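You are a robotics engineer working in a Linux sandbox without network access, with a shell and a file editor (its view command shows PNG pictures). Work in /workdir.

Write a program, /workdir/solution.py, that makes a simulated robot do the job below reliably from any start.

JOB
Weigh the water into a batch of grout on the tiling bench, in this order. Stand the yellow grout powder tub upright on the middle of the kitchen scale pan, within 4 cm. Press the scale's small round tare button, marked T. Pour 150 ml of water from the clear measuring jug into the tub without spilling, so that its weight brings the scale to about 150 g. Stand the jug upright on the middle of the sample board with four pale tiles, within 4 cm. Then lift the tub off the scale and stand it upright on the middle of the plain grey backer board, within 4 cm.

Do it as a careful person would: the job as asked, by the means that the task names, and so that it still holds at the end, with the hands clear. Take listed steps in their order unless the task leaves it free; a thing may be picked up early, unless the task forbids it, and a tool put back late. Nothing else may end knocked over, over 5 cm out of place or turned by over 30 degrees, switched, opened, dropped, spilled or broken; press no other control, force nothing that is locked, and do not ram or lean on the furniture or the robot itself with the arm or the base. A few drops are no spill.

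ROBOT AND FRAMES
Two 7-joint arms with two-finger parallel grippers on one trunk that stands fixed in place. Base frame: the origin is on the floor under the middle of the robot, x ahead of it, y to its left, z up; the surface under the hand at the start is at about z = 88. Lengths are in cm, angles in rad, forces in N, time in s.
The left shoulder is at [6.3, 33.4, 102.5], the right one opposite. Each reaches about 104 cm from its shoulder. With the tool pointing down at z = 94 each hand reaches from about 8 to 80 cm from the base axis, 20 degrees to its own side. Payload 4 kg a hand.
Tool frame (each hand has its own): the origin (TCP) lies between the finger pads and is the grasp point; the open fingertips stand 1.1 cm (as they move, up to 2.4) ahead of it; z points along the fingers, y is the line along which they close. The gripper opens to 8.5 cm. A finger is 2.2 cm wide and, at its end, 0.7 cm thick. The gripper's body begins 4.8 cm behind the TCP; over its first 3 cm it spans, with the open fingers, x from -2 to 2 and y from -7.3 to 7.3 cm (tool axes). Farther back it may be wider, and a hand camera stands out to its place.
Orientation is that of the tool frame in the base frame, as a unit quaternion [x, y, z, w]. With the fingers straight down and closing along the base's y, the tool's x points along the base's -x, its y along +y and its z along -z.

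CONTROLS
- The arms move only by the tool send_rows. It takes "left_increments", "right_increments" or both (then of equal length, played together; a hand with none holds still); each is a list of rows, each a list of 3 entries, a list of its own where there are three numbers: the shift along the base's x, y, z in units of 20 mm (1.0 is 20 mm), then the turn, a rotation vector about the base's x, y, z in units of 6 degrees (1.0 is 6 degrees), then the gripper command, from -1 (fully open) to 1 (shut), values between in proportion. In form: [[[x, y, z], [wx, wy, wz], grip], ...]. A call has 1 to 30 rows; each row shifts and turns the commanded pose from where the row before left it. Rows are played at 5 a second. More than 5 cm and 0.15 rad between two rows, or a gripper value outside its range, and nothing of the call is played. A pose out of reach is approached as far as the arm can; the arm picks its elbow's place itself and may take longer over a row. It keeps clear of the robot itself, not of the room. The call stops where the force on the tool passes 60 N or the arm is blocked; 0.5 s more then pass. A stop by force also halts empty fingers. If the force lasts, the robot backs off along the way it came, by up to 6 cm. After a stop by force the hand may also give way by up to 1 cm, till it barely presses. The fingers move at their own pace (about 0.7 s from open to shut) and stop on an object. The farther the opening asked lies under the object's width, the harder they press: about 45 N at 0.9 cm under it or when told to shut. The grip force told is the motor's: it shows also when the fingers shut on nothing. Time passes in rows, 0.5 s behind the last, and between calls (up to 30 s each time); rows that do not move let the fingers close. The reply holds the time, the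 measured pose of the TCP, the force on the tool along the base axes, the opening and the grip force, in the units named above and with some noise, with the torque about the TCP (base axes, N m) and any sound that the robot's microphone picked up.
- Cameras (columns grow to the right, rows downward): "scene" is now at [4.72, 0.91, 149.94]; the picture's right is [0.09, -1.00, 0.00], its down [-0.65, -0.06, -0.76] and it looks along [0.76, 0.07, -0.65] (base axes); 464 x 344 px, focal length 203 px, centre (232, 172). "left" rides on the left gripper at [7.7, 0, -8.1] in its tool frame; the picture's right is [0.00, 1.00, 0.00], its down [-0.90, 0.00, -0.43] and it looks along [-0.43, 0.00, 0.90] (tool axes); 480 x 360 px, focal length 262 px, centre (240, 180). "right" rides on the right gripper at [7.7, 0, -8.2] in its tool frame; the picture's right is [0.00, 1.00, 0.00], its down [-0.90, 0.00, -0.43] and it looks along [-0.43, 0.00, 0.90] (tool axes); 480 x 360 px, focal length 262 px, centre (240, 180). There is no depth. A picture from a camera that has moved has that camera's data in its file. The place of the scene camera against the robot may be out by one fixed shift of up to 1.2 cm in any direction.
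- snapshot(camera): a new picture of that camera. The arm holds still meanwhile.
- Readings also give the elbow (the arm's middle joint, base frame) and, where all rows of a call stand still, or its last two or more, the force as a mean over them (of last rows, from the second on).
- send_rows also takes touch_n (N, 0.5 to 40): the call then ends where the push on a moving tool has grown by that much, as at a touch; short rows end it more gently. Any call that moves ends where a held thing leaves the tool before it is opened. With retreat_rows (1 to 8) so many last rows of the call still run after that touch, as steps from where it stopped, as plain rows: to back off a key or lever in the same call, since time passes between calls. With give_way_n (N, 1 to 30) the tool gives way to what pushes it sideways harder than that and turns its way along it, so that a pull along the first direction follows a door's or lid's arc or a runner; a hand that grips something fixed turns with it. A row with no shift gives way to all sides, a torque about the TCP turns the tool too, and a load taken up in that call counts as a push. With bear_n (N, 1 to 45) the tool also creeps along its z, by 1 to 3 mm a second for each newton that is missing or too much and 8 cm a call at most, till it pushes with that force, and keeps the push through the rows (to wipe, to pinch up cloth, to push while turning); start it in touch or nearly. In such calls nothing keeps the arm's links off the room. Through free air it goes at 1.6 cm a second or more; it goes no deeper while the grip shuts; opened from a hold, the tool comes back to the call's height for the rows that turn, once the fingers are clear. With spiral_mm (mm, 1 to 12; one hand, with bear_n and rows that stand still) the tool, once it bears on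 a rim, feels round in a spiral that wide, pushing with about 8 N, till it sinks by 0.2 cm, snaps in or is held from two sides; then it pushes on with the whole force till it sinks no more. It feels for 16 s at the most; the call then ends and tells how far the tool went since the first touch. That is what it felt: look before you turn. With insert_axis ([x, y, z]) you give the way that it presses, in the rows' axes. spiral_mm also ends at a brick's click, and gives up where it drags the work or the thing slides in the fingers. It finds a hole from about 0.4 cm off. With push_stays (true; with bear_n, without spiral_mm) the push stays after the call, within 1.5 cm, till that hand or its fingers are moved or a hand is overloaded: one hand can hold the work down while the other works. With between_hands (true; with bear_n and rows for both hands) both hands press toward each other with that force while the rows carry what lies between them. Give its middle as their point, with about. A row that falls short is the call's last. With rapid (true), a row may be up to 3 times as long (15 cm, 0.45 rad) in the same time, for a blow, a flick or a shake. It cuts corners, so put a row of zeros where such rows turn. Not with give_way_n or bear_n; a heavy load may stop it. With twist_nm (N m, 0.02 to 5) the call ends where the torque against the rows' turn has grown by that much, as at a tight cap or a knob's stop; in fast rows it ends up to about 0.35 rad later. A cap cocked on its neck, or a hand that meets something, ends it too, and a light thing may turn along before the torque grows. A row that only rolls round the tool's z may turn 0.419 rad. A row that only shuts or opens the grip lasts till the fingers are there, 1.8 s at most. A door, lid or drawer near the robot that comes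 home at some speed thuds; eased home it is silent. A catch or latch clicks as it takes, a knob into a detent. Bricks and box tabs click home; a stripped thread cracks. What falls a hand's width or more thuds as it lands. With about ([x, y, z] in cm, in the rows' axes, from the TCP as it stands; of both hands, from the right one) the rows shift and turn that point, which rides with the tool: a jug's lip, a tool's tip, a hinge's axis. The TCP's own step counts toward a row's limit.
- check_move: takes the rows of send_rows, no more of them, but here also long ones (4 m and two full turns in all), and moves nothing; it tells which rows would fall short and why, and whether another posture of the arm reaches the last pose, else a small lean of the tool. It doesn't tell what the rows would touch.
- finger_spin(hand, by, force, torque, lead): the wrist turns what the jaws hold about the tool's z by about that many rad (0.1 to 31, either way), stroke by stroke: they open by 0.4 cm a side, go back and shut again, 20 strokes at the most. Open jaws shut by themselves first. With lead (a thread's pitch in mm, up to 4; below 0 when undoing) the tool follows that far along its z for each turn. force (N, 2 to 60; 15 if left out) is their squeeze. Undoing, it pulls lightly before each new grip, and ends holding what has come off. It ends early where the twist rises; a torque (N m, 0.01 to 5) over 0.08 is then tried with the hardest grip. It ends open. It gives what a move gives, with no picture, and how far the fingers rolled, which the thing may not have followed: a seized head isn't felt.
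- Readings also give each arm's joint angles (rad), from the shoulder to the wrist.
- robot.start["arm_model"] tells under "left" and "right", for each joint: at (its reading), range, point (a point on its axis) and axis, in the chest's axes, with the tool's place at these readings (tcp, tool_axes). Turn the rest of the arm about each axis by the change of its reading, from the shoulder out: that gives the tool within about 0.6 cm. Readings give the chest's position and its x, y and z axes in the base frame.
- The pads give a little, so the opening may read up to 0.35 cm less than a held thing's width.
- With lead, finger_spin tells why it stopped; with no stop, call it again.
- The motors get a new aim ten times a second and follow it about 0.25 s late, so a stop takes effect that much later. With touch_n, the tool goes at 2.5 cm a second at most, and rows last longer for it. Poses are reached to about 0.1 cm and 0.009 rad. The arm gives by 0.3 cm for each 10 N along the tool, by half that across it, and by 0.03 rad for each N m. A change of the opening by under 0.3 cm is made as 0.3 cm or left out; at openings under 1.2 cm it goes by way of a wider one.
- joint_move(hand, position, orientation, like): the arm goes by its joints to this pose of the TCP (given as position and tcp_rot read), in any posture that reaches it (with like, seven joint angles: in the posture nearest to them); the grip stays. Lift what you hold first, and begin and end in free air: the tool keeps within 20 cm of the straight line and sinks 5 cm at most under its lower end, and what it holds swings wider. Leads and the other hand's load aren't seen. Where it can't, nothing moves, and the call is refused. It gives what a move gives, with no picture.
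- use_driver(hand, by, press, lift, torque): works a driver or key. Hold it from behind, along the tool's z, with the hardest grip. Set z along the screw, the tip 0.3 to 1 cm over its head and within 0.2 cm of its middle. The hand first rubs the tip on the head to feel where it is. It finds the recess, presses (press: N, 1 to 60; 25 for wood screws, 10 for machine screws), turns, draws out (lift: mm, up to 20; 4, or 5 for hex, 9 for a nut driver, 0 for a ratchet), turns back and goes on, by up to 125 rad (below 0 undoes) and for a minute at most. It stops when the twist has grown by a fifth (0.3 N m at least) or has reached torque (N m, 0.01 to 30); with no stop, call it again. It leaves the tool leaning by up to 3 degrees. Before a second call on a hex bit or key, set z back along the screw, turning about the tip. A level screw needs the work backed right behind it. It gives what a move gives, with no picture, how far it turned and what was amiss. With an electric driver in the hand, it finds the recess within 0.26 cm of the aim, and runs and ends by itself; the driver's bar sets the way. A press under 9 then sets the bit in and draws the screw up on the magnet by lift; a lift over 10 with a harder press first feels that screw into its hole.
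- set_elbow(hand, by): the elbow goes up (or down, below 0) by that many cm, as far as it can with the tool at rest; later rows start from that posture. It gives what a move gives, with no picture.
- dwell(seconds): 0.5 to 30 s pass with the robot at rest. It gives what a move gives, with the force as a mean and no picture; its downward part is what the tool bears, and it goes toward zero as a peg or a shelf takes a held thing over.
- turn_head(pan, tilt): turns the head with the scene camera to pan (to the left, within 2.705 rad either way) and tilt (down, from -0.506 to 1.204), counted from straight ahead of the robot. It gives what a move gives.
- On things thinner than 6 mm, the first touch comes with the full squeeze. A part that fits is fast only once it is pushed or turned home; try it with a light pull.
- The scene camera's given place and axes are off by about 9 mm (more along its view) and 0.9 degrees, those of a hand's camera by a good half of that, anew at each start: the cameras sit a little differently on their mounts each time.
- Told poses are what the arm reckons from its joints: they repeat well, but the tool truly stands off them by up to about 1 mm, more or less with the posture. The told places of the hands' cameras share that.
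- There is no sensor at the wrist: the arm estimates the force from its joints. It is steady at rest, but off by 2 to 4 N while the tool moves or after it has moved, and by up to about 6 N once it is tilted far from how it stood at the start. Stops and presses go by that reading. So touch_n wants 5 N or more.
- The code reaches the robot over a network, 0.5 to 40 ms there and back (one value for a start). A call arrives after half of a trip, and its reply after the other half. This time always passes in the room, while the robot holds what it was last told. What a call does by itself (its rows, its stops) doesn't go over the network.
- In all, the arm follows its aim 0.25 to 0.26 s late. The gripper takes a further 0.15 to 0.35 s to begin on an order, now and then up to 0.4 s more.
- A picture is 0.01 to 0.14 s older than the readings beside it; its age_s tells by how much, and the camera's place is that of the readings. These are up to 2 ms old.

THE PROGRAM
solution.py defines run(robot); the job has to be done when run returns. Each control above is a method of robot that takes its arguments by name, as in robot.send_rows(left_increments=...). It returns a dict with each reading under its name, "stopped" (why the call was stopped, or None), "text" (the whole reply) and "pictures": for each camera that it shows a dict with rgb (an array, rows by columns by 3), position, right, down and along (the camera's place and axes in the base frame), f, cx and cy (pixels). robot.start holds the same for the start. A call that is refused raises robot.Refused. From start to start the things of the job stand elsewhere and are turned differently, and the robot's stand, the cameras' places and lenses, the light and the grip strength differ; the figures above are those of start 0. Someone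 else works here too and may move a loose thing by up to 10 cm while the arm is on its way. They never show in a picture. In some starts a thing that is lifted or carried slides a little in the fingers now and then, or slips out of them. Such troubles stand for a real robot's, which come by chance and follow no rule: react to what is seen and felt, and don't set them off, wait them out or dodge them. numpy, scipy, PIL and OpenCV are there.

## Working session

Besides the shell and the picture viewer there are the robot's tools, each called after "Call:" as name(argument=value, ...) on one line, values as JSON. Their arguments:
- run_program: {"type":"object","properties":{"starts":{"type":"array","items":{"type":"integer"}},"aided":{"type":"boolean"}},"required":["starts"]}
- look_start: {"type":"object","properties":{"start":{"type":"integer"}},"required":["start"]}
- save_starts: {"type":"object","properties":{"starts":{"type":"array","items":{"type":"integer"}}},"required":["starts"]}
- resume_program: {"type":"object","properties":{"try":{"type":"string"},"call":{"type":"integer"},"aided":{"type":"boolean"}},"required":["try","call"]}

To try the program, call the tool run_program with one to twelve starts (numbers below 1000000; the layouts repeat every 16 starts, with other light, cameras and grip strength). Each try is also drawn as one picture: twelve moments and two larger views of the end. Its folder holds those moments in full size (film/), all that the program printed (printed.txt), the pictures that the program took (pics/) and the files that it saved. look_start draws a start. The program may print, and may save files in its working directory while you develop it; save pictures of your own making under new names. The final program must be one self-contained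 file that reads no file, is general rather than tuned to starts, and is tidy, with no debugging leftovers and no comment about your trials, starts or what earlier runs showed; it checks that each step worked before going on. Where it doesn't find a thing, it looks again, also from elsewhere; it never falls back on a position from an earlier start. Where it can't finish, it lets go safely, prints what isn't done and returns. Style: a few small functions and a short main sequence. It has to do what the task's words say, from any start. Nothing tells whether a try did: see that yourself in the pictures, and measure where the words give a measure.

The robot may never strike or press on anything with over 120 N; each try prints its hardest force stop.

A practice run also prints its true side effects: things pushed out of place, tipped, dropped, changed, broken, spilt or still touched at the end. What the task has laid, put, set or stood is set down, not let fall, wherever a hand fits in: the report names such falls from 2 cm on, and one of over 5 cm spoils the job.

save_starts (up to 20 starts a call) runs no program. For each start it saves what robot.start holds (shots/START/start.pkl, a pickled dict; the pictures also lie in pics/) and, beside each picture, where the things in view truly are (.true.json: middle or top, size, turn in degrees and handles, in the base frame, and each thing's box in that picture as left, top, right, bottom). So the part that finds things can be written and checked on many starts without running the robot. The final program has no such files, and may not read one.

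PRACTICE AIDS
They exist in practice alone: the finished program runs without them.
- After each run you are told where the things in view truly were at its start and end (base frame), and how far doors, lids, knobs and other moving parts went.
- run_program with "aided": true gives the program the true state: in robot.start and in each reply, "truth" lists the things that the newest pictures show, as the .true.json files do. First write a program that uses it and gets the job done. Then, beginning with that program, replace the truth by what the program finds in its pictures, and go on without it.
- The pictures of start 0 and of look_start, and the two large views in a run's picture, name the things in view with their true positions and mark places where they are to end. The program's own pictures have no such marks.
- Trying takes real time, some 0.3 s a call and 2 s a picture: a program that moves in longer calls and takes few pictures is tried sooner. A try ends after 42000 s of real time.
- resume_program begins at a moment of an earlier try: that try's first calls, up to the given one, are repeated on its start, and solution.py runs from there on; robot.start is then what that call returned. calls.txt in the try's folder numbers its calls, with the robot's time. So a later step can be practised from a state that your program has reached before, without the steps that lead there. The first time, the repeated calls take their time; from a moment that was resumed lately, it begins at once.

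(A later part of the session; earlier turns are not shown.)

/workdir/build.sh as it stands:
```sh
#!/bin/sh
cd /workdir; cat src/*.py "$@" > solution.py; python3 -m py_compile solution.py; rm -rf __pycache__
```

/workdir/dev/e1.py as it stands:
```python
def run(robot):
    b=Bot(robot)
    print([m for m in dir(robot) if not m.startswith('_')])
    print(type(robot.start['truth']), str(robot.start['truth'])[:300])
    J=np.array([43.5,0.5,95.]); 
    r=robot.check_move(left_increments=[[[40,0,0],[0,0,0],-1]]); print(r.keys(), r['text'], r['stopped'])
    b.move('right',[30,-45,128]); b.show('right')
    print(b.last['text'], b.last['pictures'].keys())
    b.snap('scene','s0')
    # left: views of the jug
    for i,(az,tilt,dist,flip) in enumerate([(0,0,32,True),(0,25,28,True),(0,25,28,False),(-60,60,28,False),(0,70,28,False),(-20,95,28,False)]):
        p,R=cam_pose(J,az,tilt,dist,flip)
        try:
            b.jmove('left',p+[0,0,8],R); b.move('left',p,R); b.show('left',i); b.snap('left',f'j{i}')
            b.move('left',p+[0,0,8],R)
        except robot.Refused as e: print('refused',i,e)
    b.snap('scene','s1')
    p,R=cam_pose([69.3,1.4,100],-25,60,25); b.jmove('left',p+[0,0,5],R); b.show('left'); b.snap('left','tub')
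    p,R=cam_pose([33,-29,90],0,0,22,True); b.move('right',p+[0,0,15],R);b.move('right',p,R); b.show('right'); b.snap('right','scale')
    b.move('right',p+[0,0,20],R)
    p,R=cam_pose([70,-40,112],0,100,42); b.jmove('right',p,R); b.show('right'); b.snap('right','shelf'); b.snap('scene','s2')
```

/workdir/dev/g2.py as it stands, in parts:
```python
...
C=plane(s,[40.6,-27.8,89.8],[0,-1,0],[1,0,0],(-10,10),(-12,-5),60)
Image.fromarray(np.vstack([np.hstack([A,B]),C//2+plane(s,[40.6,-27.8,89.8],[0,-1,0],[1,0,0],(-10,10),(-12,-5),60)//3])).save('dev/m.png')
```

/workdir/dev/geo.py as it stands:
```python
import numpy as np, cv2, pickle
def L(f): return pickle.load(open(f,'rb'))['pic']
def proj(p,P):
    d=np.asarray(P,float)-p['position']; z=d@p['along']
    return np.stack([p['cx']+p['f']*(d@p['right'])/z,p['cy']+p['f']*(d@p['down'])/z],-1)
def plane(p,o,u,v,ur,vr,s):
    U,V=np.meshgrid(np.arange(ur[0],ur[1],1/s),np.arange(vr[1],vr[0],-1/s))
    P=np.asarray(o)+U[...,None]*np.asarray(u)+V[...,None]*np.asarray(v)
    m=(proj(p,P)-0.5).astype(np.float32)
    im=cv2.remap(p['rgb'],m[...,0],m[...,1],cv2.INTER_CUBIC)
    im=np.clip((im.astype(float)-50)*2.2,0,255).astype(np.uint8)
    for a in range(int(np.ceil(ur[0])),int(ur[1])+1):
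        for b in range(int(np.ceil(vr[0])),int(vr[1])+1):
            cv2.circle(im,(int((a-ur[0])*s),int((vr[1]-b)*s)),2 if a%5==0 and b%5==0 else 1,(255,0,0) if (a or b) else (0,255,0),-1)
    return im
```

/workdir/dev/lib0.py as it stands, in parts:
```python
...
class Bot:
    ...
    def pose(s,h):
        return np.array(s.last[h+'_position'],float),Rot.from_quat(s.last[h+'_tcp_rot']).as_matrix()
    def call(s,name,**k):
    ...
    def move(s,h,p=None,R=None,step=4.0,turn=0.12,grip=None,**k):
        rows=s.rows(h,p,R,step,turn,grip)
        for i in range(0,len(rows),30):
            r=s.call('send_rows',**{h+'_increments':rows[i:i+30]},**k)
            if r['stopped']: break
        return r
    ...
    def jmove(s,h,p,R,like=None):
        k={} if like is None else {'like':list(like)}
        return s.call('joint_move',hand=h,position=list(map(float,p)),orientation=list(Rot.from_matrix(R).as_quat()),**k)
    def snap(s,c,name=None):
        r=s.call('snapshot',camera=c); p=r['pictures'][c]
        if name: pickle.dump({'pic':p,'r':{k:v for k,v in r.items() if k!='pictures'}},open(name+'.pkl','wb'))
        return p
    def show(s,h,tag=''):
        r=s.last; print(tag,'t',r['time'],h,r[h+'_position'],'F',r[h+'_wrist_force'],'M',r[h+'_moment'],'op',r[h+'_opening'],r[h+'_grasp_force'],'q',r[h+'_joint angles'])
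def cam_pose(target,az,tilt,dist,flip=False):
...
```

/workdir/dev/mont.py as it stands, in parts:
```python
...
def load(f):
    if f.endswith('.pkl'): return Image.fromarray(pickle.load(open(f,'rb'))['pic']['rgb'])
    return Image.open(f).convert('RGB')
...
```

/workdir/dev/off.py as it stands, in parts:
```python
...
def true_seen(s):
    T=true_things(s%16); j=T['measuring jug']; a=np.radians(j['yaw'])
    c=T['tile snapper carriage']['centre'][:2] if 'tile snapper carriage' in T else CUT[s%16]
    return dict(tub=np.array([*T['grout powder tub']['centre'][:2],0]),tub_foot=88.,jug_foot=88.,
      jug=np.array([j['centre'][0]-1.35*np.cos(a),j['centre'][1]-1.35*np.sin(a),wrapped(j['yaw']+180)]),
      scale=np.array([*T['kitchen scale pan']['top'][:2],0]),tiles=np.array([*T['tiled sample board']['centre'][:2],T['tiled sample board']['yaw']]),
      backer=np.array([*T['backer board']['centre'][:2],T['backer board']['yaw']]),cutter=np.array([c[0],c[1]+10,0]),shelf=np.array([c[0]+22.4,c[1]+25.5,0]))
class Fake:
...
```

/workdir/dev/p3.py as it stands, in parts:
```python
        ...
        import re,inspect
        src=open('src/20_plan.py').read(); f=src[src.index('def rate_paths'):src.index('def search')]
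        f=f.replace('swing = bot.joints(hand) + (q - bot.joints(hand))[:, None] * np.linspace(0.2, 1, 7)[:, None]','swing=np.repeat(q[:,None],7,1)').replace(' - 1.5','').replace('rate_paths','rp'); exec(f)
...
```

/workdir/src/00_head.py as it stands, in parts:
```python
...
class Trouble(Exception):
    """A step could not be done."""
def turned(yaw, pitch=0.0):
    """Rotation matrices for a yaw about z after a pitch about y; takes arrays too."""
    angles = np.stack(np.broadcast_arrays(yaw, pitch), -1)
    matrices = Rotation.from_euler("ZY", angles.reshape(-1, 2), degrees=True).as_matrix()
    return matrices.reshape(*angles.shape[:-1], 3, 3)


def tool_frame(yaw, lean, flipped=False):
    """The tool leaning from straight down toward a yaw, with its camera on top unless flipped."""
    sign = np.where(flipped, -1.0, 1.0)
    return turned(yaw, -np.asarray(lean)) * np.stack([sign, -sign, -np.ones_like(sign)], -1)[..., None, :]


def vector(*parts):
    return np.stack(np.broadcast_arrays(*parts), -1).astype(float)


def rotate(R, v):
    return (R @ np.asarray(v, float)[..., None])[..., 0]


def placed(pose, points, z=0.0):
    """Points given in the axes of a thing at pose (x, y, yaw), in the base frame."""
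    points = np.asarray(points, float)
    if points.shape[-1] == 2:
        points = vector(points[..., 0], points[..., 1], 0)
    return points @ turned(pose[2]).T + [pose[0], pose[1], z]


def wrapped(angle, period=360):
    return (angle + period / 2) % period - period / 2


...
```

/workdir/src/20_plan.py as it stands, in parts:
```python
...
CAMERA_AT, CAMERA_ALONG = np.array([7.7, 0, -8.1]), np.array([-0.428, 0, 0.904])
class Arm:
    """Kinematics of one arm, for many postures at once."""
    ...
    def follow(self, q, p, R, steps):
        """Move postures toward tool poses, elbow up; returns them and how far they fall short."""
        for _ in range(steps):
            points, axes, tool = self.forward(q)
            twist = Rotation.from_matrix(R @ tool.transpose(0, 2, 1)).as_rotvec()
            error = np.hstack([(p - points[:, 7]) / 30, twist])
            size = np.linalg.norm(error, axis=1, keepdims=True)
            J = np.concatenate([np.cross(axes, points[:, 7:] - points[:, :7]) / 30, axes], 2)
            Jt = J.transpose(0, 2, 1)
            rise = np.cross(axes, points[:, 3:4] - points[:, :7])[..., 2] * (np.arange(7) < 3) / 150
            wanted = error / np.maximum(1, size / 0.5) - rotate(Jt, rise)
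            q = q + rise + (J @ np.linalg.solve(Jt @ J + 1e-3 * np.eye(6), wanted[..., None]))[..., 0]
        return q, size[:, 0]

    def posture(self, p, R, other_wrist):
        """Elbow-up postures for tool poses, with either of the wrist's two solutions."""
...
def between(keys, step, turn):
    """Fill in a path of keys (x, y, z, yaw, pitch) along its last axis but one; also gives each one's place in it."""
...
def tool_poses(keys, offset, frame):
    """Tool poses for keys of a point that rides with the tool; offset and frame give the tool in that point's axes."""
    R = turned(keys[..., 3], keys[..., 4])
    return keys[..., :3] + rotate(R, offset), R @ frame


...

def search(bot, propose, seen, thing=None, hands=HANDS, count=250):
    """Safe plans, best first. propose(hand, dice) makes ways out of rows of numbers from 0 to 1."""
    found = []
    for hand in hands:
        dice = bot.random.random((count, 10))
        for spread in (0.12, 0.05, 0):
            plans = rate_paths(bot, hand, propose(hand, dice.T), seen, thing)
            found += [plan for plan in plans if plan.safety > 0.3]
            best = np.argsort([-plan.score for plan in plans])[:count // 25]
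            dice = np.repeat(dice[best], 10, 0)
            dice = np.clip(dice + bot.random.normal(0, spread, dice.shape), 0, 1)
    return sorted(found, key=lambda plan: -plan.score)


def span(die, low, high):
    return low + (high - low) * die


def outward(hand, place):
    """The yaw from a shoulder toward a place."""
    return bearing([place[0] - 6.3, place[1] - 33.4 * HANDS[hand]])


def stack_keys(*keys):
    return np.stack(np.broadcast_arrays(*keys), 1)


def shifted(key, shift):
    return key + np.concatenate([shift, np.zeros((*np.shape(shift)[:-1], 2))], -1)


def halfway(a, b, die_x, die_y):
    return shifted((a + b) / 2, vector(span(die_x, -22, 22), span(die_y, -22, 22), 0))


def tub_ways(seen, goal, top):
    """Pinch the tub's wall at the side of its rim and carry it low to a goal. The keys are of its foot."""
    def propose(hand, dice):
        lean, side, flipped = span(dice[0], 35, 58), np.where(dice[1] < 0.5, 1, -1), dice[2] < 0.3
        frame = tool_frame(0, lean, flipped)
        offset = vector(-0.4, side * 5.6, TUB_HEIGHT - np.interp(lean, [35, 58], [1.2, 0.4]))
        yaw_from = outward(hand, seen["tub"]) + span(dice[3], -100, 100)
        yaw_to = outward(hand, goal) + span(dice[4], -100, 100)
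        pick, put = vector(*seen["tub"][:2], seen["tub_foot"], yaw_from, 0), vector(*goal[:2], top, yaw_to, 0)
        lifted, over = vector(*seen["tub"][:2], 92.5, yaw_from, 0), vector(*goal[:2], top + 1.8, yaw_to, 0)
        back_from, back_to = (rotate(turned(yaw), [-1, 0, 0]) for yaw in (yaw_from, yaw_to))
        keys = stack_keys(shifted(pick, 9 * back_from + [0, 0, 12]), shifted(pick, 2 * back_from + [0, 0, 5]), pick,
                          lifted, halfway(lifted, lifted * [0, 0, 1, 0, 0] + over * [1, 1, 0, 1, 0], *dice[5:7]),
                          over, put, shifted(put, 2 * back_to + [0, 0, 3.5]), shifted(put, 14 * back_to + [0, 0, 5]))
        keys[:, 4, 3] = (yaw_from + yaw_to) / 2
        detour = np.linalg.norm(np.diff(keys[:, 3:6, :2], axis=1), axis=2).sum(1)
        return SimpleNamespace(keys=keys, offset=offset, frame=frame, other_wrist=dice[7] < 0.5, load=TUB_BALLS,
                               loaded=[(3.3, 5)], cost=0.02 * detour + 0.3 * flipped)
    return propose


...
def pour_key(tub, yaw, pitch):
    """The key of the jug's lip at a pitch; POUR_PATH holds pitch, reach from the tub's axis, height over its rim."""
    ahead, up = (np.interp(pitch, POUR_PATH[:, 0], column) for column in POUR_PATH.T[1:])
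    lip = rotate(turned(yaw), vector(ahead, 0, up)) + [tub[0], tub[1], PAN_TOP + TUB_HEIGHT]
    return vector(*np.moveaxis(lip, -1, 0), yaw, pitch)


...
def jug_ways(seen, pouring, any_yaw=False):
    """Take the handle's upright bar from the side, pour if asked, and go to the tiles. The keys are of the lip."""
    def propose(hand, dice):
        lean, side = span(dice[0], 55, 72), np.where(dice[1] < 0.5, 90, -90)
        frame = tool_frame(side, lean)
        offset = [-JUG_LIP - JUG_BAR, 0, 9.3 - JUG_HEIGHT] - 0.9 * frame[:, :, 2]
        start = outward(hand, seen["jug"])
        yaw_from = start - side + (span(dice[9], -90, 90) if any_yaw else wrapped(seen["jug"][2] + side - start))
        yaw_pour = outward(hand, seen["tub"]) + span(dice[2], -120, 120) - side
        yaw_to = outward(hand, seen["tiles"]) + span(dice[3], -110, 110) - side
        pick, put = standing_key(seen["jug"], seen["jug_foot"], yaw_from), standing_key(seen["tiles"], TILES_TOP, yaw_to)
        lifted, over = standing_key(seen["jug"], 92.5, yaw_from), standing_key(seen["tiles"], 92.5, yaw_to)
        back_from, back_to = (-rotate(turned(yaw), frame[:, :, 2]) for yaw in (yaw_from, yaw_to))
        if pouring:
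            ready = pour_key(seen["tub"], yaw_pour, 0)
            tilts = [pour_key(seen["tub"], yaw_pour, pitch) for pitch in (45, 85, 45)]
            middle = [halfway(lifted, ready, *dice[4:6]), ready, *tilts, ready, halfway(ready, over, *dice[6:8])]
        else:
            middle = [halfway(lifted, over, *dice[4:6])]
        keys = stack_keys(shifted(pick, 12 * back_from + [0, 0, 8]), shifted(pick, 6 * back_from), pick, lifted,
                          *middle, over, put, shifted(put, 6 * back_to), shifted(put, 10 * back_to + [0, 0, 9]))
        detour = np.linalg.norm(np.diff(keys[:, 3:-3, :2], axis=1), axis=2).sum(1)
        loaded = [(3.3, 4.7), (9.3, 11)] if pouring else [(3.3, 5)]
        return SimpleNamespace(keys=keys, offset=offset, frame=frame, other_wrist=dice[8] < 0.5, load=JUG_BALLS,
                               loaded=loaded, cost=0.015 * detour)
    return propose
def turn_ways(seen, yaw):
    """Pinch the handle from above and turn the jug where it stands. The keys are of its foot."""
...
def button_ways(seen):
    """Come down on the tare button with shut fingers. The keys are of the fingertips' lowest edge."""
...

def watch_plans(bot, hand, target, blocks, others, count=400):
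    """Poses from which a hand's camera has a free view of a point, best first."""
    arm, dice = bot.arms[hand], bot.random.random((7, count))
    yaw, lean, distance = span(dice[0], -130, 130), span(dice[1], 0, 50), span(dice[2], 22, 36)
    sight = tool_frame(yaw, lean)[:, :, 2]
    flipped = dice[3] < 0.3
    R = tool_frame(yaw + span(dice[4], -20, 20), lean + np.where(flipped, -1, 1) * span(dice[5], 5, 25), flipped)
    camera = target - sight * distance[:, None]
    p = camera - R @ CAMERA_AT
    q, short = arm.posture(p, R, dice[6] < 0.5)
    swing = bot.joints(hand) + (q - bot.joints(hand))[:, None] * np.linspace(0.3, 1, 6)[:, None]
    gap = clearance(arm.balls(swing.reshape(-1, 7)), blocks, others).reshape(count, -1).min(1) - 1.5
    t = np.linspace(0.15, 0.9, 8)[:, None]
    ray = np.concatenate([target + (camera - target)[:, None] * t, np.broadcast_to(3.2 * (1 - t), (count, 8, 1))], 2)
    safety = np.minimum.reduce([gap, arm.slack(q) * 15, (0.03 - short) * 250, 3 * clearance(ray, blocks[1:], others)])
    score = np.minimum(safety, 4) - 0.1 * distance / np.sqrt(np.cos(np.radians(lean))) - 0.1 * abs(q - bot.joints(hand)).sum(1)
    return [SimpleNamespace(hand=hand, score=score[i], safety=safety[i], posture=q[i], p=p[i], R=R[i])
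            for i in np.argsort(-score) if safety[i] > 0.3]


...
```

```bash
cd /workdir; python3 - <<'E'
s=open('src/20_plan.py').read()
s=s.replace("lean, side = span(dice[0], 55, 72), np.where(dice[1] < 0.5, 90, -90)","lean, side = span(dice[0], 58, 80), np.where(dice[1] < 0.5, 90, -90)")
s=s.replace('''yaw_pour = outward(hand, seen["tub"]) + span(dice[2], -120, 120) - side''','''yaw_pour = np.where(side > 0, span(dice[2], -180, -130), span(dice[2], -40, -8))''')
s=s.replace('''yaw_to = outward(hand, seen["tiles"]) + span(dice[3], -110, 110) - side''','''yaw_to = outward(hand, seen["tiles"]) + span(dice[3], -110, 60) - side''')
s=s.replace("vector(span(die_x, -22, 22), span(die_y, -22, 22), 0)","25 * vector(2 * die_x - 1, 2 * die_y - 1, 0) ** 3")
s=s.replace("hands=HANDS, count=250","hands=HANDS, count=400").replace("for spread in (0.12, 0.05, 0):","for spread in (0.15, 0.08, 0.04, 0):")
a=s.index("def watch_plans"); 
s=s[:a]+'''def watch_ways(seen):
    """Look at the display from the right, clear of the room that pouring takes. The keys are of the camera."""
    def propose(hand, dice):
        yaw, lean, distance = span(dice[0], 55, 110), span(dice[1], 32, 48), span(dice[2], 23, 36)
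        camera = placed(seen["scale"], DISPLAY_AT, PAN_TOP) - tool_frame(yaw, lean)[:, :, 2] * distance[:, None]
        flipped = dice[3] < 0.3
        frame = tool_frame(span(dice[4], -20, 20), lean + np.where(flipped, -1, 1) * span(dice[5], 5, 22), flipped)
        key = vector(*camera.T, yaw, 0)
        keys = stack_keys(shifted(key, np.array([0, 0, 8.0])), key)
        inward = (key[:, :3] + rotate(turned(yaw) @ frame, [0, 0, 2] - CAMERA_AT))[:, 1] - (seen["scale"][1] - 12)
        return SimpleNamespace(keys=keys, offset=-frame @ CAMERA_AT, frame=frame, other_wrist=dice[6] < 0.5, loaded=[],
                               cost=0.1 * distance + 0.5 * np.maximum(inward, 0))
    return propose


'''
open('src/20_plan.py','w').write(s)
E
cat > dev/p1.py <<'E'
exec(open('dev/off.py').read())
def d(pl):
    if not pl: return 'NONE'
    p=pl[0]; return f"{p.hand[0]} {p.safety:.1f} L{np.degrees(np.arccos(-p.frame[2,2])):.0f}{'F' if p.frame[2,0]<0 else ' '}"
for s in map(int,sys.argv[1:]):
    b=Fake(pickle.load(open(f'shots/{s}/start.pkl','rb'))); seen=true_seen(s); t=time.time()
    o=[]
    seen['tub']=seen['scale'].copy(); seen['tub_foot']=PAN_TOP
    w=search(b,watch_ways(seen),seen,hands=['right']); o.append('watch '+d(w)+str((w[0].keys[1]-[*placed(seen['scale'],DISPLAY_AT,PAN_TOP),0,0]).round())); b.q['right']=w[0].postures[-1]
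    for ay in (False,True):
        pl=search(b,jug_ways(seen,True,ay),seen,'jug',['left']); o.append(d(pl)+(f" {pl[0].keys[[2,5,-3],3].round()}" if pl else ''))
    if pl: o.append('turn '+d(search(b,turn_ways(seen,pl[0].keys[2,3]),seen,'jug',['left'])))
    print(s,' | '.join(o),f'{time.time()-t:.0f}s',flush=True)
E
export OMP_NUM_THREADS=1; (python3 dev/p1.py 0 1 2 3 4 5 6 7 > /tmp/a 2>&1 & python3 dev/p1.py 8 9 10 11 12 13 14 15 >/tmp/b 2>&1; wait); cat /tmp/a /tmp/b
```

```text
0 watch r 6.0 L43 [ -4. -13.  18.  72.   0.] | l 4.1 L69  [-14. -15.  27.] | l 5.2 L76  [-177. -154. -138.] | turn NONE 3s
1 watch r 6.0 L43 [ -4. -14.  18.  73.   0.] | l 2.3 L60  [-217. -153. -135.] | l 4.7 L77  [-185. -161. -149.] | turn NONE 3s
2 watch r 5.9 L43 [ -5. -13.  18.  69.   0.] | l 2.5 L64  [-140. -160. -150.] | l 2.5 L62  [-177. -162. -150.] | turn NONE 3s
3 watch r 6.0 L44 [ -4. -14.  18.  74.   0.] | l 2.8 L58  [ 4. -8.  5.] | l 4.8 L59  [-170. -158. -161.] | turn NONE 3s
4 watch r 4.7 L37 [  0. -12.  20.  92.   0.] | l 3.8 L70  [-168. -144. -130.] | l 4.4 L64  [-171. -157. -129.] | turn l 4.1 L0  3s
5 watch r 6.0 L38 [ -3. -12.  19.  79.   0.] | NONE | l 4.4 L63  [-159. -160. -161.] | turn NONE 3s
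6 watch r 5.5 L51 [ -4. -15.  17.  75.   0.] | l 2.9 L63  [ -2. -16.  14.] | l 5.5 L76  [-168. -156. -145.] | turn l 3.0 L0  3s
7 watch r 5.7 L54 [ -5. -16.  17.  74.   0.] | l 1.5 L67  [-16. -23.  34.] | l 4.7 L58  [-182. -154. -130.] | turn NONE 3s
8 watch r 5.3 L49 [ -4. -15.  17.  77.   0.] | NONE | l 4.0 L71  [-195. -159. -141.] | turn l 3.8 L0  3s
9 watch r 6.0 L42 [ -4. -13.  18.  72.   0.] | NONE | l 4.0 L62  [-153. -152. -148.] | turn NONE 3s
10 watch r 6.0 L40 [ -3. -13.  19.  78.   0.] | l 3.1 L65  [ -4. -16.  17.] | l 4.9 L62  [-181. -155. -155.] | turn NONE 3s
11 watch r 6.0 L40 [ -3. -13.  19.  78.   0.] | l 2.0 L68  [-36. -10.   0.] | l 4.0 L63  [-191. -158. -159.] | turn NONE 3s
12 watch r 4.6 L44 [ -3. -14.  18.  76.   0.] | NONE | l 4.7 L71  [-168. -154. -129.] | turn l 4.7 L0  3s
13 watch r 4.9 L46 [ -5. -14.  17.  72.   0.] | NONE | l 4.2 L74  [-173. -165. -143.] | turn l 1.1 L0  3s
14 watch r 5.9 L37 [  1. -12.  20.  96.   0.] | l 4.0 L71  [-187. -160. -153.] | l 3.8 L74  [-175. -165. -152.] | turn l 2.0 L0  3s
15 watch r 4.6 L38 [  0. -13.  20.  91.   0.] | NONE | l 4.4 L73  [-175. -140. -118.] | turn l 4.8 L0  3s
```

```bash
cd /workdir; python3 - <<'E'
s=open('src/20_plan.py').read()
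s=s.replace("def tub_ways(seen, goal, top):","def tub_ways(seen, onto, top):")
s=s.replace('''        lean, side, flipped = span(dice[0], 35, 58)''','''        goal = seen[onto]
        lean, side, flipped = span(dice[0], 35, 58)''')
s=s.replace("loaded=loaded, cost=0.015 * detour)","loaded=loaded, cost=0.015 * detour + 0.01 * abs(wrapped(yaw_from - seen[\"jug\"][2])))")
s=s.replace('''            found += [plan for plan in plans if plan.safety > 0.3]
''','''            for plan, thrown in zip(plans, dice):
                plan.propose, plan.dice = propose, thrown
            found += [plan for plan in plans if plan.safety > 0.3]
''')
s=s.replace('''def span(die''','''def refresh(plan):
    """Lay a plan's keys out anew for where things were last seen."""
    plan.keys = plan.propose(plan.hand, plan.dice[:, None]).keys[0]


def span(die''')
open('src/20_plan.py','w').write(s)
E
cat > src/30_bot.py <<'E'
# ---------------------------------------------------------------- moving

class Bot:
    """The robot together with its latest readings."""

    def __init__(self, robot):
        self.robot, self.last = robot, dict(robot.start)
        self.arms = {hand: Arm(robot.start, hand) for hand in HANDS}
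        self.grip = dict.fromkeys(HANDS, -1.0)
        self.random = np.random.default_rng(0)

    def call(self, control, **arguments):
        self.last.update(getattr(self.robot, control)(**arguments))
        return self.last["stopped"]

    def other(self, hand):
        return "left" if hand == "right" else "right"

    def joints(self, hand):
        return np.array(self.last[hand + "_joint angles"])

    def balls(self, hand):
        return self.arms[hand].balls(self.joints(hand)[None])[0]

    def pose(self, hand):
        return np.array(self.last[hand + "_position"]), Rotation.from_quat(self.last[hand + "_tcp_rot"]).as_matrix()

    def rows(self, hand, p, R, split=True):
        """Rows that lead from where the tool is through the given poses."""
        rows, (p0, R0) = [], self.pose(hand)
        for p1, R1 in zip(p, R):
            shift, turn = p1 - p0, Rotation.from_matrix(R1 @ R0.T).as_rotvec()
            n = 1 + split * int(max(np.linalg.norm(shift) / 4.8, np.linalg.norm(turn) / 0.145))
            rows += [[(shift / n / 2).tolist(), (np.degrees(turn) / n / 6).tolist(), self.grip[hand]]] * n
            p0, R0 = p1, R1
        return rows

    def play(self, hand, rows, **options):
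        """Send rows; returns why they were stopped, or None."""
        for first in range(0, len(rows), 30):
            stopped = self.call("send_rows", **{hand + "_increments": rows[first:first + 30]}, **options)
            if stopped:
                return stopped
        return None

    def shift(self, hand, by, **options):
        p, R = self.pose(hand)
        return self.play(hand, self.rows(hand, [p + by], [R]), **options)

    def fingers(self, hand, opening):
        """Drive the fingers to an opening in cm; returns the opening they reach."""
        self.grip[hand] = 1 - opening / 4.25
        self.play(hand, [[[0, 0, 0], [0, 0, 0], self.grip[hand]]])
        return self.last[hand + "_opening"]

    def swing(self, hand, p, R, posture):
        """Go to a pose by the joints; returns whether the arm got there."""
        try:
            stopped = self.call("joint_move", hand=hand, position=p.tolist(),
                                orientation=Rotation.from_matrix(R).as_quat().tolist(), like=posture.tolist())
        except self.robot.Refused:
            return False
        return not stopped

    def look(self, camera):
        self.call("snapshot", camera=camera)
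        return self.last["pictures"][camera]


def go(bot, plan, first, last, step=3.0, turn=6.0, **options):
    """Follow a plan from one key to another; returns why it was stopped, or None."""
    keys, _ = between(plan.keys[first:last + 1], step, turn)
    return bot.play(plan.hand, bot.rows(plan.hand, *tool_poses(keys, plan.offset, plan.frame)), **options)


def reachable(bot, plan):
    keys = np.repeat(plan.keys, 2, 0)
    rows = bot.rows(plan.hand, *tool_poses((keys[1:-1] + keys[2:]) / 2, plan.offset, plan.frame), split=False)
    return "fall short" not in bot.robot.check_move(**{plan.hand + "_increments": rows})["text"]


def begin(bot, plans, what):
    """Bring a hand to the start of the best plan that the robot confirms it can follow."""
    tried = []
    for plan in plans:
        if len(tried) < 8 and all(plan.hand != old.hand or abs(plan.dice - old.dice).max() > 0.15 for old in tried):
            if tried and plan.hand != tried[-1].hand:
                park(bot, tried[-1].hand)
            tried.append(plan)
            if bot.swing(plan.hand, *tool_poses(plan.keys[0], plan.offset, plan.frame), plan.posture) and reachable(bot, plan):
                return plan
    raise Trouble(f"found no safe way to {what}")


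def park(bot, hand):
    """Put a hand up at its own side, out of the way and out of the head's view."""
    p, R = np.array([36, 58 * HANDS[hand], 126.0]), tool_frame(25 * HANDS[hand], 25)
    now = bot.pose(hand)[0]
    if np.linalg.norm(now - p) < 1:
        return
    if now[2] < 116:
        bot.shift(hand, [min(0, 52 - now[0]), 0, 0])
        bot.shift(hand, [0, 0, 116 - now[2]])
    if not bot.swing(hand, p, R, bot.arms[hand].posture(p[None], R[None], False)[0][0]):
        bot.play(hand, bot.rows(hand, [p], [R]))


E
cat > dev/e5.py <<'E'
import pickle
np.set_printoptions(precision=1,suppress=True,linewidth=170)
def tr(bot,n): return next((t for t in bot.last['truth'] if t['name']==n),None)
def spot(bot,seen,cam):
    bot.look(cam)
    for k,n in dict(tub='grout powder tub',jug='measuring jug',scale='kitchen scale pan',tiles='tiled sample board',backer='backer board',cutter='tile snapper carriage').items():
        t=tr(bot,n)
        if not t: continue
        c=t.get('centre',t.get('top')); a=np.radians(t.get('yaw',0))
        if k=='jug': seen[k]=np.array([c[0]-1.35*np.cos(a),c[1]-1.35*np.sin(a),wrapped(t['yaw']+180)])
        elif k=='cutter': seen[k]=np.array([c[0],c[1]+10,0]); seen['shelf']=np.array([c[0]+22.4,c[1]+25.5,0])
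        else: seen[k]=np.array([c[0],c[1],0.])
def st(bot,h,tag,n=None):
    r=bot.last; t=n and (bot.look(h) is None or tr(bot,n))
    print(tag,f"t{r['time']:.0f}",h[0],r['stopped'] or '','Fz',r[h+'_wrist_force'][2],'op',r[h+'_opening'],r[h+'_grasp_force'],(t['centre'],t['yaw'],t['tilt']) if t else '')
def move_tub(bot,seen,onto,top):
    n='grout powder tub'
    plan=begin(bot,search(bot,tub_ways(seen,onto,top),seen,'tub'),'tub'); h=plan.hand
    bot.fingers(h,3.6); spot(bot,seen,h); refresh(plan); go(bot,plan,0,1); spot(bot,seen,h); refresh(plan); go(bot,plan,1,2,1.2); bot.fingers(h,0)
    go(bot,plan,2,3,0.8); st(bot,h,'lift',n); s=go(bot,plan,3,5,2,5); st(bot,h,'over',n); bot.look('scene')
    s=go(bot,plan,5,6,0.4,touch_n=12); st(bot,h,'put'); bot.fingers(h,3.2); go(bot,plan,6,8,2); st(bot,h,'left',n)
    seen['tub_foot']=top; spot(bot,seen,h); park(bot,h); spot(bot,seen,'scene')
def run(robot):
    bot=Bot(robot); seen=dict(tub_foot=88.,jug_foot=88.)
    for h in HANDS: park(bot,h)
    bot.call('turn_head',pan=-0.3,tilt=0.85); spot(bot,seen,'scene')
    bot.call('turn_head',pan=0,tilt=0.85); spot(bot,seen,'scene')
    move_tub(bot,seen,'scale',PAN_TOP)
    h='right'
    plan=begin(bot,search(bot,button_ways(seen),seen,hands=[h]),'tare'); bot.look(h); bot.fingers(h,0); bot.look(h); go(bot,plan,0,2); bot.look(h)
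    bot.shift(h,[0,0,-1]); bot.play(h,[[[0,0,-0.075],[0,0,0],1]]*8,touch_n=10); st(bot,h,'press'); print(bot.pose(h)[0]-plan.keys[2,:3]-rotate(turned(plan.keys[2,3]),plan.offset)); bot.look(h)
    p,R=bot.pose(h); bot.shift(h,[0,0,3]); bot.shift(h,-14*R[:,2]); bot.fingers(h,8.5); bot.look(h)
    plans=search(bot,jug_ways(seen,True),seen,'jug',['left'])
    if not plans or plans[0].safety<1.5:
        park(bot,h); yaw=search(bot,jug_ways(seen,True,True),seen,'jug',['left'])[0].keys[2,3]
        plan=begin(bot,search(bot,turn_ways(seen,yaw),seen,'jug'),'turn'); h=plan.hand
        bot.fingers(h,6); spot(bot,seen,h); refresh(plan); go(bot,plan,0,1); bot.look(h); go(bot,plan,1,2,1.5); bot.fingers(h,0); go(bot,plan,2,3,2,4); st(bot,h,f'turned {yaw+180:.0f}','measuring jug')
        bot.fingers(h,5); go(bot,plan,3,4); spot(bot,seen,h); park(bot,h)
    w=begin(bot,search(bot,watch_ways(seen),seen,hands=['right']),'watch'); go(bot,w,0,1); spot(bot,seen,'right')
    n='measuring jug'; h='left'
    plan=begin(bot,search(bot,jug_ways(seen,True),seen,'jug',[h]),'pour')
    spot(bot,seen,h); bot.fingers(h,2.8); refresh(plan); go(bot,plan,0,1); spot(bot,seen,h); refresh(plan); go(bot,plan,1,2,1); bot.look(h); bot.fingers(h,0)
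    go(bot,plan,2,3,0.8); st(bot,h,'lift',n); go(bot,plan,3,5,2,5); st(bot,h,'ready',n); bot.look('right')
    yaw=plan.keys[5,3]
    def tilt(a,b,rate):
        ks=pour_key(seen['tub'],yaw,np.linspace(a,b,int(np.ceil(abs(b-a)/rate))+1)[1:]); return bot.play(h,bot.rows(h,*tool_poses(ks,plan.offset,plan.frame)))
    tilt(0,50,3); st(bot,h,'50',n); log=[]
    for a in np.arange(50,74,1.5):
        tilt(a,a+1.5,1.5)
        for k in range(3):
            pic=bot.look('right'); R0=bot.pose(h)[1]@plan.frame.T; t=tr(bot,n)
            log.append((bot.last['time'],a+1.5,np.degrees(np.arctan2(-R0[2,0],R0[2,2])),t and t['tilt'],pic))
            if k<2: bot.call('dwell',seconds=1.0)
    pickle.dump((log,seen),open('log.pkl','wb')); bot.look(h); bot.look('scene')
    tilt(74,0,4); st(bot,h,'back',n); bot.look('right'); go(bot,plan,9,11,2,5); st(bot,h,'over',n); go(bot,plan,11,12,0.4,touch_n=10); st(bot,h,'put'); bot.fingers(h,2.8); go(bot,plan,12,14,1.5); st(bot,h,'left',n)
    seen['jug_foot']=TILES_TOP; park(bot,h); park(bot,'right'); spot(bot,seen,'scene')
    move_tub(bot,seen,'backer',BACKER_TOP)
E
./build.sh dev/e5.py
```

```text
(no output)
```

Call:
run_program(starts=[13], aided=true)

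```text
start 13: the program ran to its end; ended at 280 s after 217 calls; force stops 0; side effects: none; picture: runs/006_start13/film.png
truly, at the start (base frame, cm): grout powder tub middle [69.3, 1.4, 94.0], turned 81.0 degrees; kitchen scale pan top [42.4, -27.8, 89.8], turned -90.0 degrees; kitchen scale tare button middle [32.0, -33.3, 89.9], slid to -0.0 (shut 0.0, open 0.2); measuring jug middle [43.5, 0.5, 95.2], turned -82.0 degrees; tiled sample board middle [39.5, 28.4, 89.0], turned -93.0 degrees; backer board middle [67.3, -34.0, 88.6], turned -77.0 degrees; grout sponge middle [37.0, 60.0, 90.5]; kitchen scale middle [40.6, -27.8, 88.9], turned -90.0 degrees; tile snapper carriage middle [44.6, -53.0, 100.6], slid to 0.0 (shut 0.0, open 34.5); corner fixing block middle [71.1, -35.4, 122.2], turned -90.0 degrees; corner fixing block middle [71.1, -35.4, 129.5], turned -87.0 degrees; notched trowel middle [64.6, 38.2, 91.0], turned 105.0 degrees; scoring wheel middle [44.6, -53.0, 94.4], slid to -0.0 (shut 0.0, open 0.6)
truly, at the end (base frame, cm): grout powder tub middle [66.9, -34.2, 95.2], turned 68.0 degrees; kitchen scale pan top [42.4, -27.8, 89.8], turned -90.0 degrees; kitchen scale tare button middle [32.0, -33.3, 89.9], slid to -0.0 (shut 0.0, open 0.2); measuring jug middle [40.7, 29.1, 97.2], turned 41.0 degrees; tiled sample board middle [39.5, 28.4, 89.0], turned -93.0 degrees; backer board middle [67.3, -34.0, 88.6], turned -77.0 degrees; tile snapper carriage middle [44.6, -53.0, 100.6], slid to 0.0 (shut 0.0, open 34.5); tile snapper lever middle [51.1, -72.2, 103.5], turned to -0.0 degrees (shut 0.0, open 32.0); scoring wheel middle [44.6, -53.0, 94.4], slid to -0.0 (shut 0.0, open 0.6); corner fixing block middle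 [71.1, -54.8, 129.5], turned -91.0 degrees; corner fixing block middle [71.1, -54.8, 122.2], turned -90.0 degrees; grout sponge middle [37.0, 60.0, 90.5]; lever connector middle [71.7, -66.4, 129.0], turned 0.0 degrees; lever connector middle [71.7, -66.4, 121.7], turned -2.0 degrees; lever connector middle [71.7, -47.0, 129.0], turned 1.0 degrees; lever connector middle [71.7, -47.0, 121.7], turned 2.0 degrees
truly, parts that move: kitchen scale tare button slides from 0 (shut) to 2 (open) mm: -0 at the start, -0 to 1.3 on the way, -0 at the end; tile snapper carriage slides from 0 (shut) to 345 (open) mm: 0 at the start, 0 to 0 on the way, 0 at the end; scoring wheel slides from 0 (shut) to 6 (open) mm: -0 at the start, -0 to -0 on the way, -0 at the end; tile snapper lever turns from 0 (shut) to 32 (open) degrees: -0 at the start, -0 to -0 on the way, -0 at the end; bottom second bits cabinet drawer slides from 0 (shut) to 125 (open) mm: 0 at the start, 0 to 0 on the way, 0 at the end; bottom third bits cabinet drawer slides from 0 (shut) to 125 (open) mm: 0 at the start, 0 to 0 on the way, 0 at the end; third third bits cabinet drawer slides from 0 (shut) to 125 (open) mm: 0 at the start, 0 to 0 on the way, 0 at the end; bottom left bits cabinet drawer slides from 0 (shut) to 125 (open) mm: 0 at the start, 0 to 0 on the way, 0 at the end
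lift t30 l  Fz -3.7 op 0.84 23.1 ([69.8, 1.7, 97.8], 78.0, 6)
over t35 l  Fz -4.8 op 0.84 23.0 ([43.0, -27.8, 97.2], 30.0, 5)
put t37 l stopped in row 5 (left hand): the force on the tool changed by as much as was asked; the commanded pose now lies on the row's line, as far along as the tool got Fz -3.8 op 0.8 23.1 
left t42 l  Fz 0.4 op 3.15 0.1 ([42.9, -27.9, 95.8], 35.0, 0)
press t65 r stopped in row 8 (right hand): the force on the tool changed by as much as was asked; the commanded pose now lies on the row's line, as far along as the tool got Fz 3.1 op 0.0 13.1 
[-0.  -0.  -1.7]
turned 4 t100 r  Fz 0.9 op 2.2 23.1 ([44.8, 2.2, 95.3], 3.0, 0)
lift t135 l  Fz -6.7 op 1.01 22.8 ([44.9, 2.2, 99.0], 3.0, 3)
ready t139 l  Fz -5.7 op 1.01 22.8 ([59.4, -21.5, 99.2], 22.0, 4)
50 t143 l  Fz -6.9 op 0.97 22.8 ([55.5, -23.2, 107.4], 24.0, 52)
back t211 l  Fz -4.9 op 0.97 22.3 ([59.4, -21.6, 99.2], 23.0, 3)
over t217 l  Fz -3.6 op 0.97 22.5 ([40.6, 29.1, 99.3], 41.0, 2)
put t219 l  Fz 3.9 op 1.01 23.0 
left t224 l  Fz -2.4 op 2.79 0.1 ([40.7, 29.1, 97.2], 41.0, 0)
lift t260 l  Fz -9.1 op 0.76 22.6 ([42.0, -27.7, 97.3], 37.0, 8)
over t264 l  Fz -8.0 op 0.8 22.9 ([66.7, -34.5, 96.1], 70.0, 8)
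put t266 l stopped in row 5 (left hand): the force on the tool changed by as much as was asked; the commanded pose now lies on the row's line, as far along as the tool got Fz -3.5 op 0.72 22.7 
left t271 l  Fz 0.1 op 3.19 0.0 ([66.9, -34.2, 95.2], 68.0, 0)
```

```bash
cd /workdir; cat > dev/g3.py <<'E'
import sys; sys.path.insert(0,'dev')
from geo import *
from PIL import Image
log,seen=pickle.load(open(sys.argv[1]+'/log.pkl','rb'))
c=seen['scale']; tiles=[]
for t,a,m,tr,p in log:
    U,V=np.meshgrid(np.arange(4.2,-4.2,-1/20),np.arange(2,-2,-1/20)); P=np.stack([c[0]-10.4+V,c[1]+0.2+U,89.8+0*U],-1); mm=(proj(p,P)-.5).astype(np.float32)
    im=cv2.remap(p['rgb'],mm[...,0],mm[...,1],cv2.INTER_CUBIC); cv2.putText(im,f'{t:.1f} {a} {m:.1f} {tr}',(0,10),0,.4,(255,255,0)); tiles.append(im)
while len(tiles)%6: tiles.append(tiles[0]*0)
A=np.vstack([np.hstack(tiles[i:i+6]) for i in range(0,len(tiles),6)])
B=np.vstack([cv2.resize(log[i][4]['rgb'],(A.shape[0]//2*4//3,A.shape[0]//2)) for i in (0,len(log)-3)])
Image.fromarray(np.hstack([A,B])).save('dev/m.png')
E
python3 dev/g3.py runs/006_start13
```

```text
(no output)
```

View /workdir/dev/m.png

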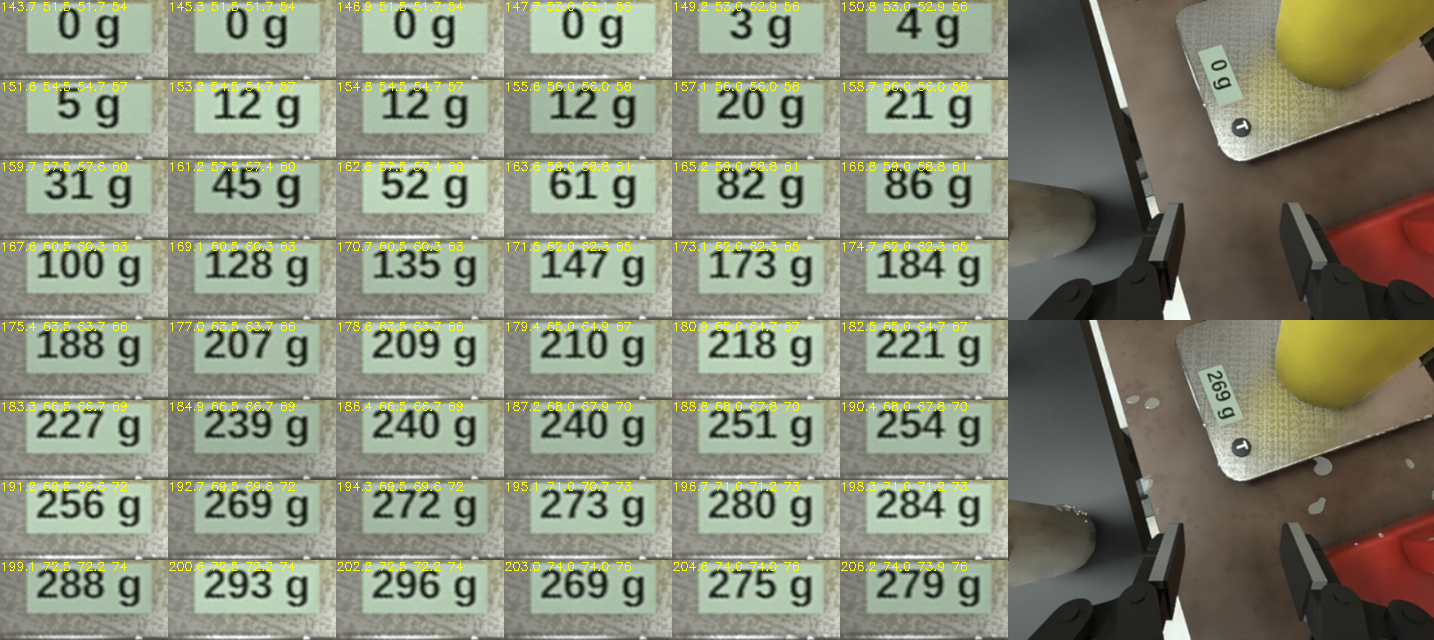

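```bash
cd /workdir; R=runs/006_start13; ls $R/pics/*.png | tr '\n' ' ' | sed "s#$R/pics/##g" | cut -c1-1500; python3 - <<'E'
import pickle,numpy as np
from PIL import Image
log,seen=pickle.load(open('runs/006_start13/log.pkl','rb'))
im=Image.new('RGB',(400*4,300*2))
for k,i in enumerate((5,14,20,26,35,42,44,45)): im.paste(Image.fromarray(log[i][4]['rgb']).resize((400,300)),((k%4)*400,(k//4)*300))
im.save('dev/m.png')
E
```

```text
000_left.png 000_right.png 000_scene.png 006_scene.png 008_scene.png 013_left.png 015_left.png 020_left.png 022_left.png 023_scene.png 028_left.png 029_left.png 034_scene.png 038_right.png 040_right.png 042_right.png 046_right.png 050_right.png 060_right.png 062_right.png 068_right.png 071_right.png 080_right.png 084_left.png 087_left.png 089_left.png 093_left.png 095_left.png 096_right.png 099_left.png 101_right.png 103_right.png 105_right.png 107_right.png 109_right.png 112_right.png 114_right.png 116_right.png 118_right.png 120_right.png 122_right.png 124_right.png 127_right.png 129_right.png 131_right.png 133_right.png 135_right.png 137_right.png 139_right.png 142_right.png 144_right.png 146_right.png 148_right.png 150_right.png 152_right.png 154_right.png 157_right.png 159_right.png 161_right.png 163_right.png 165_right.png 167_right.png 169_right.png 171_right.png 174_right.png 176_right.png 178_right.png 180_right.png 182_right.png 184_right.png 186_right.png 188_right.png 191_right.png 193_right.png 195_right.png 197_right.png 199_right.png 201_right.png 202_left.png 203_scene.png 205_left.png 206_right.png 208_left.png 213_left.png 221_scene.png 225_left.png 227_left.png 232_left.png 234_left.png 235_scene.png 239_left.png 240_left.png 245_scene.png 
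```

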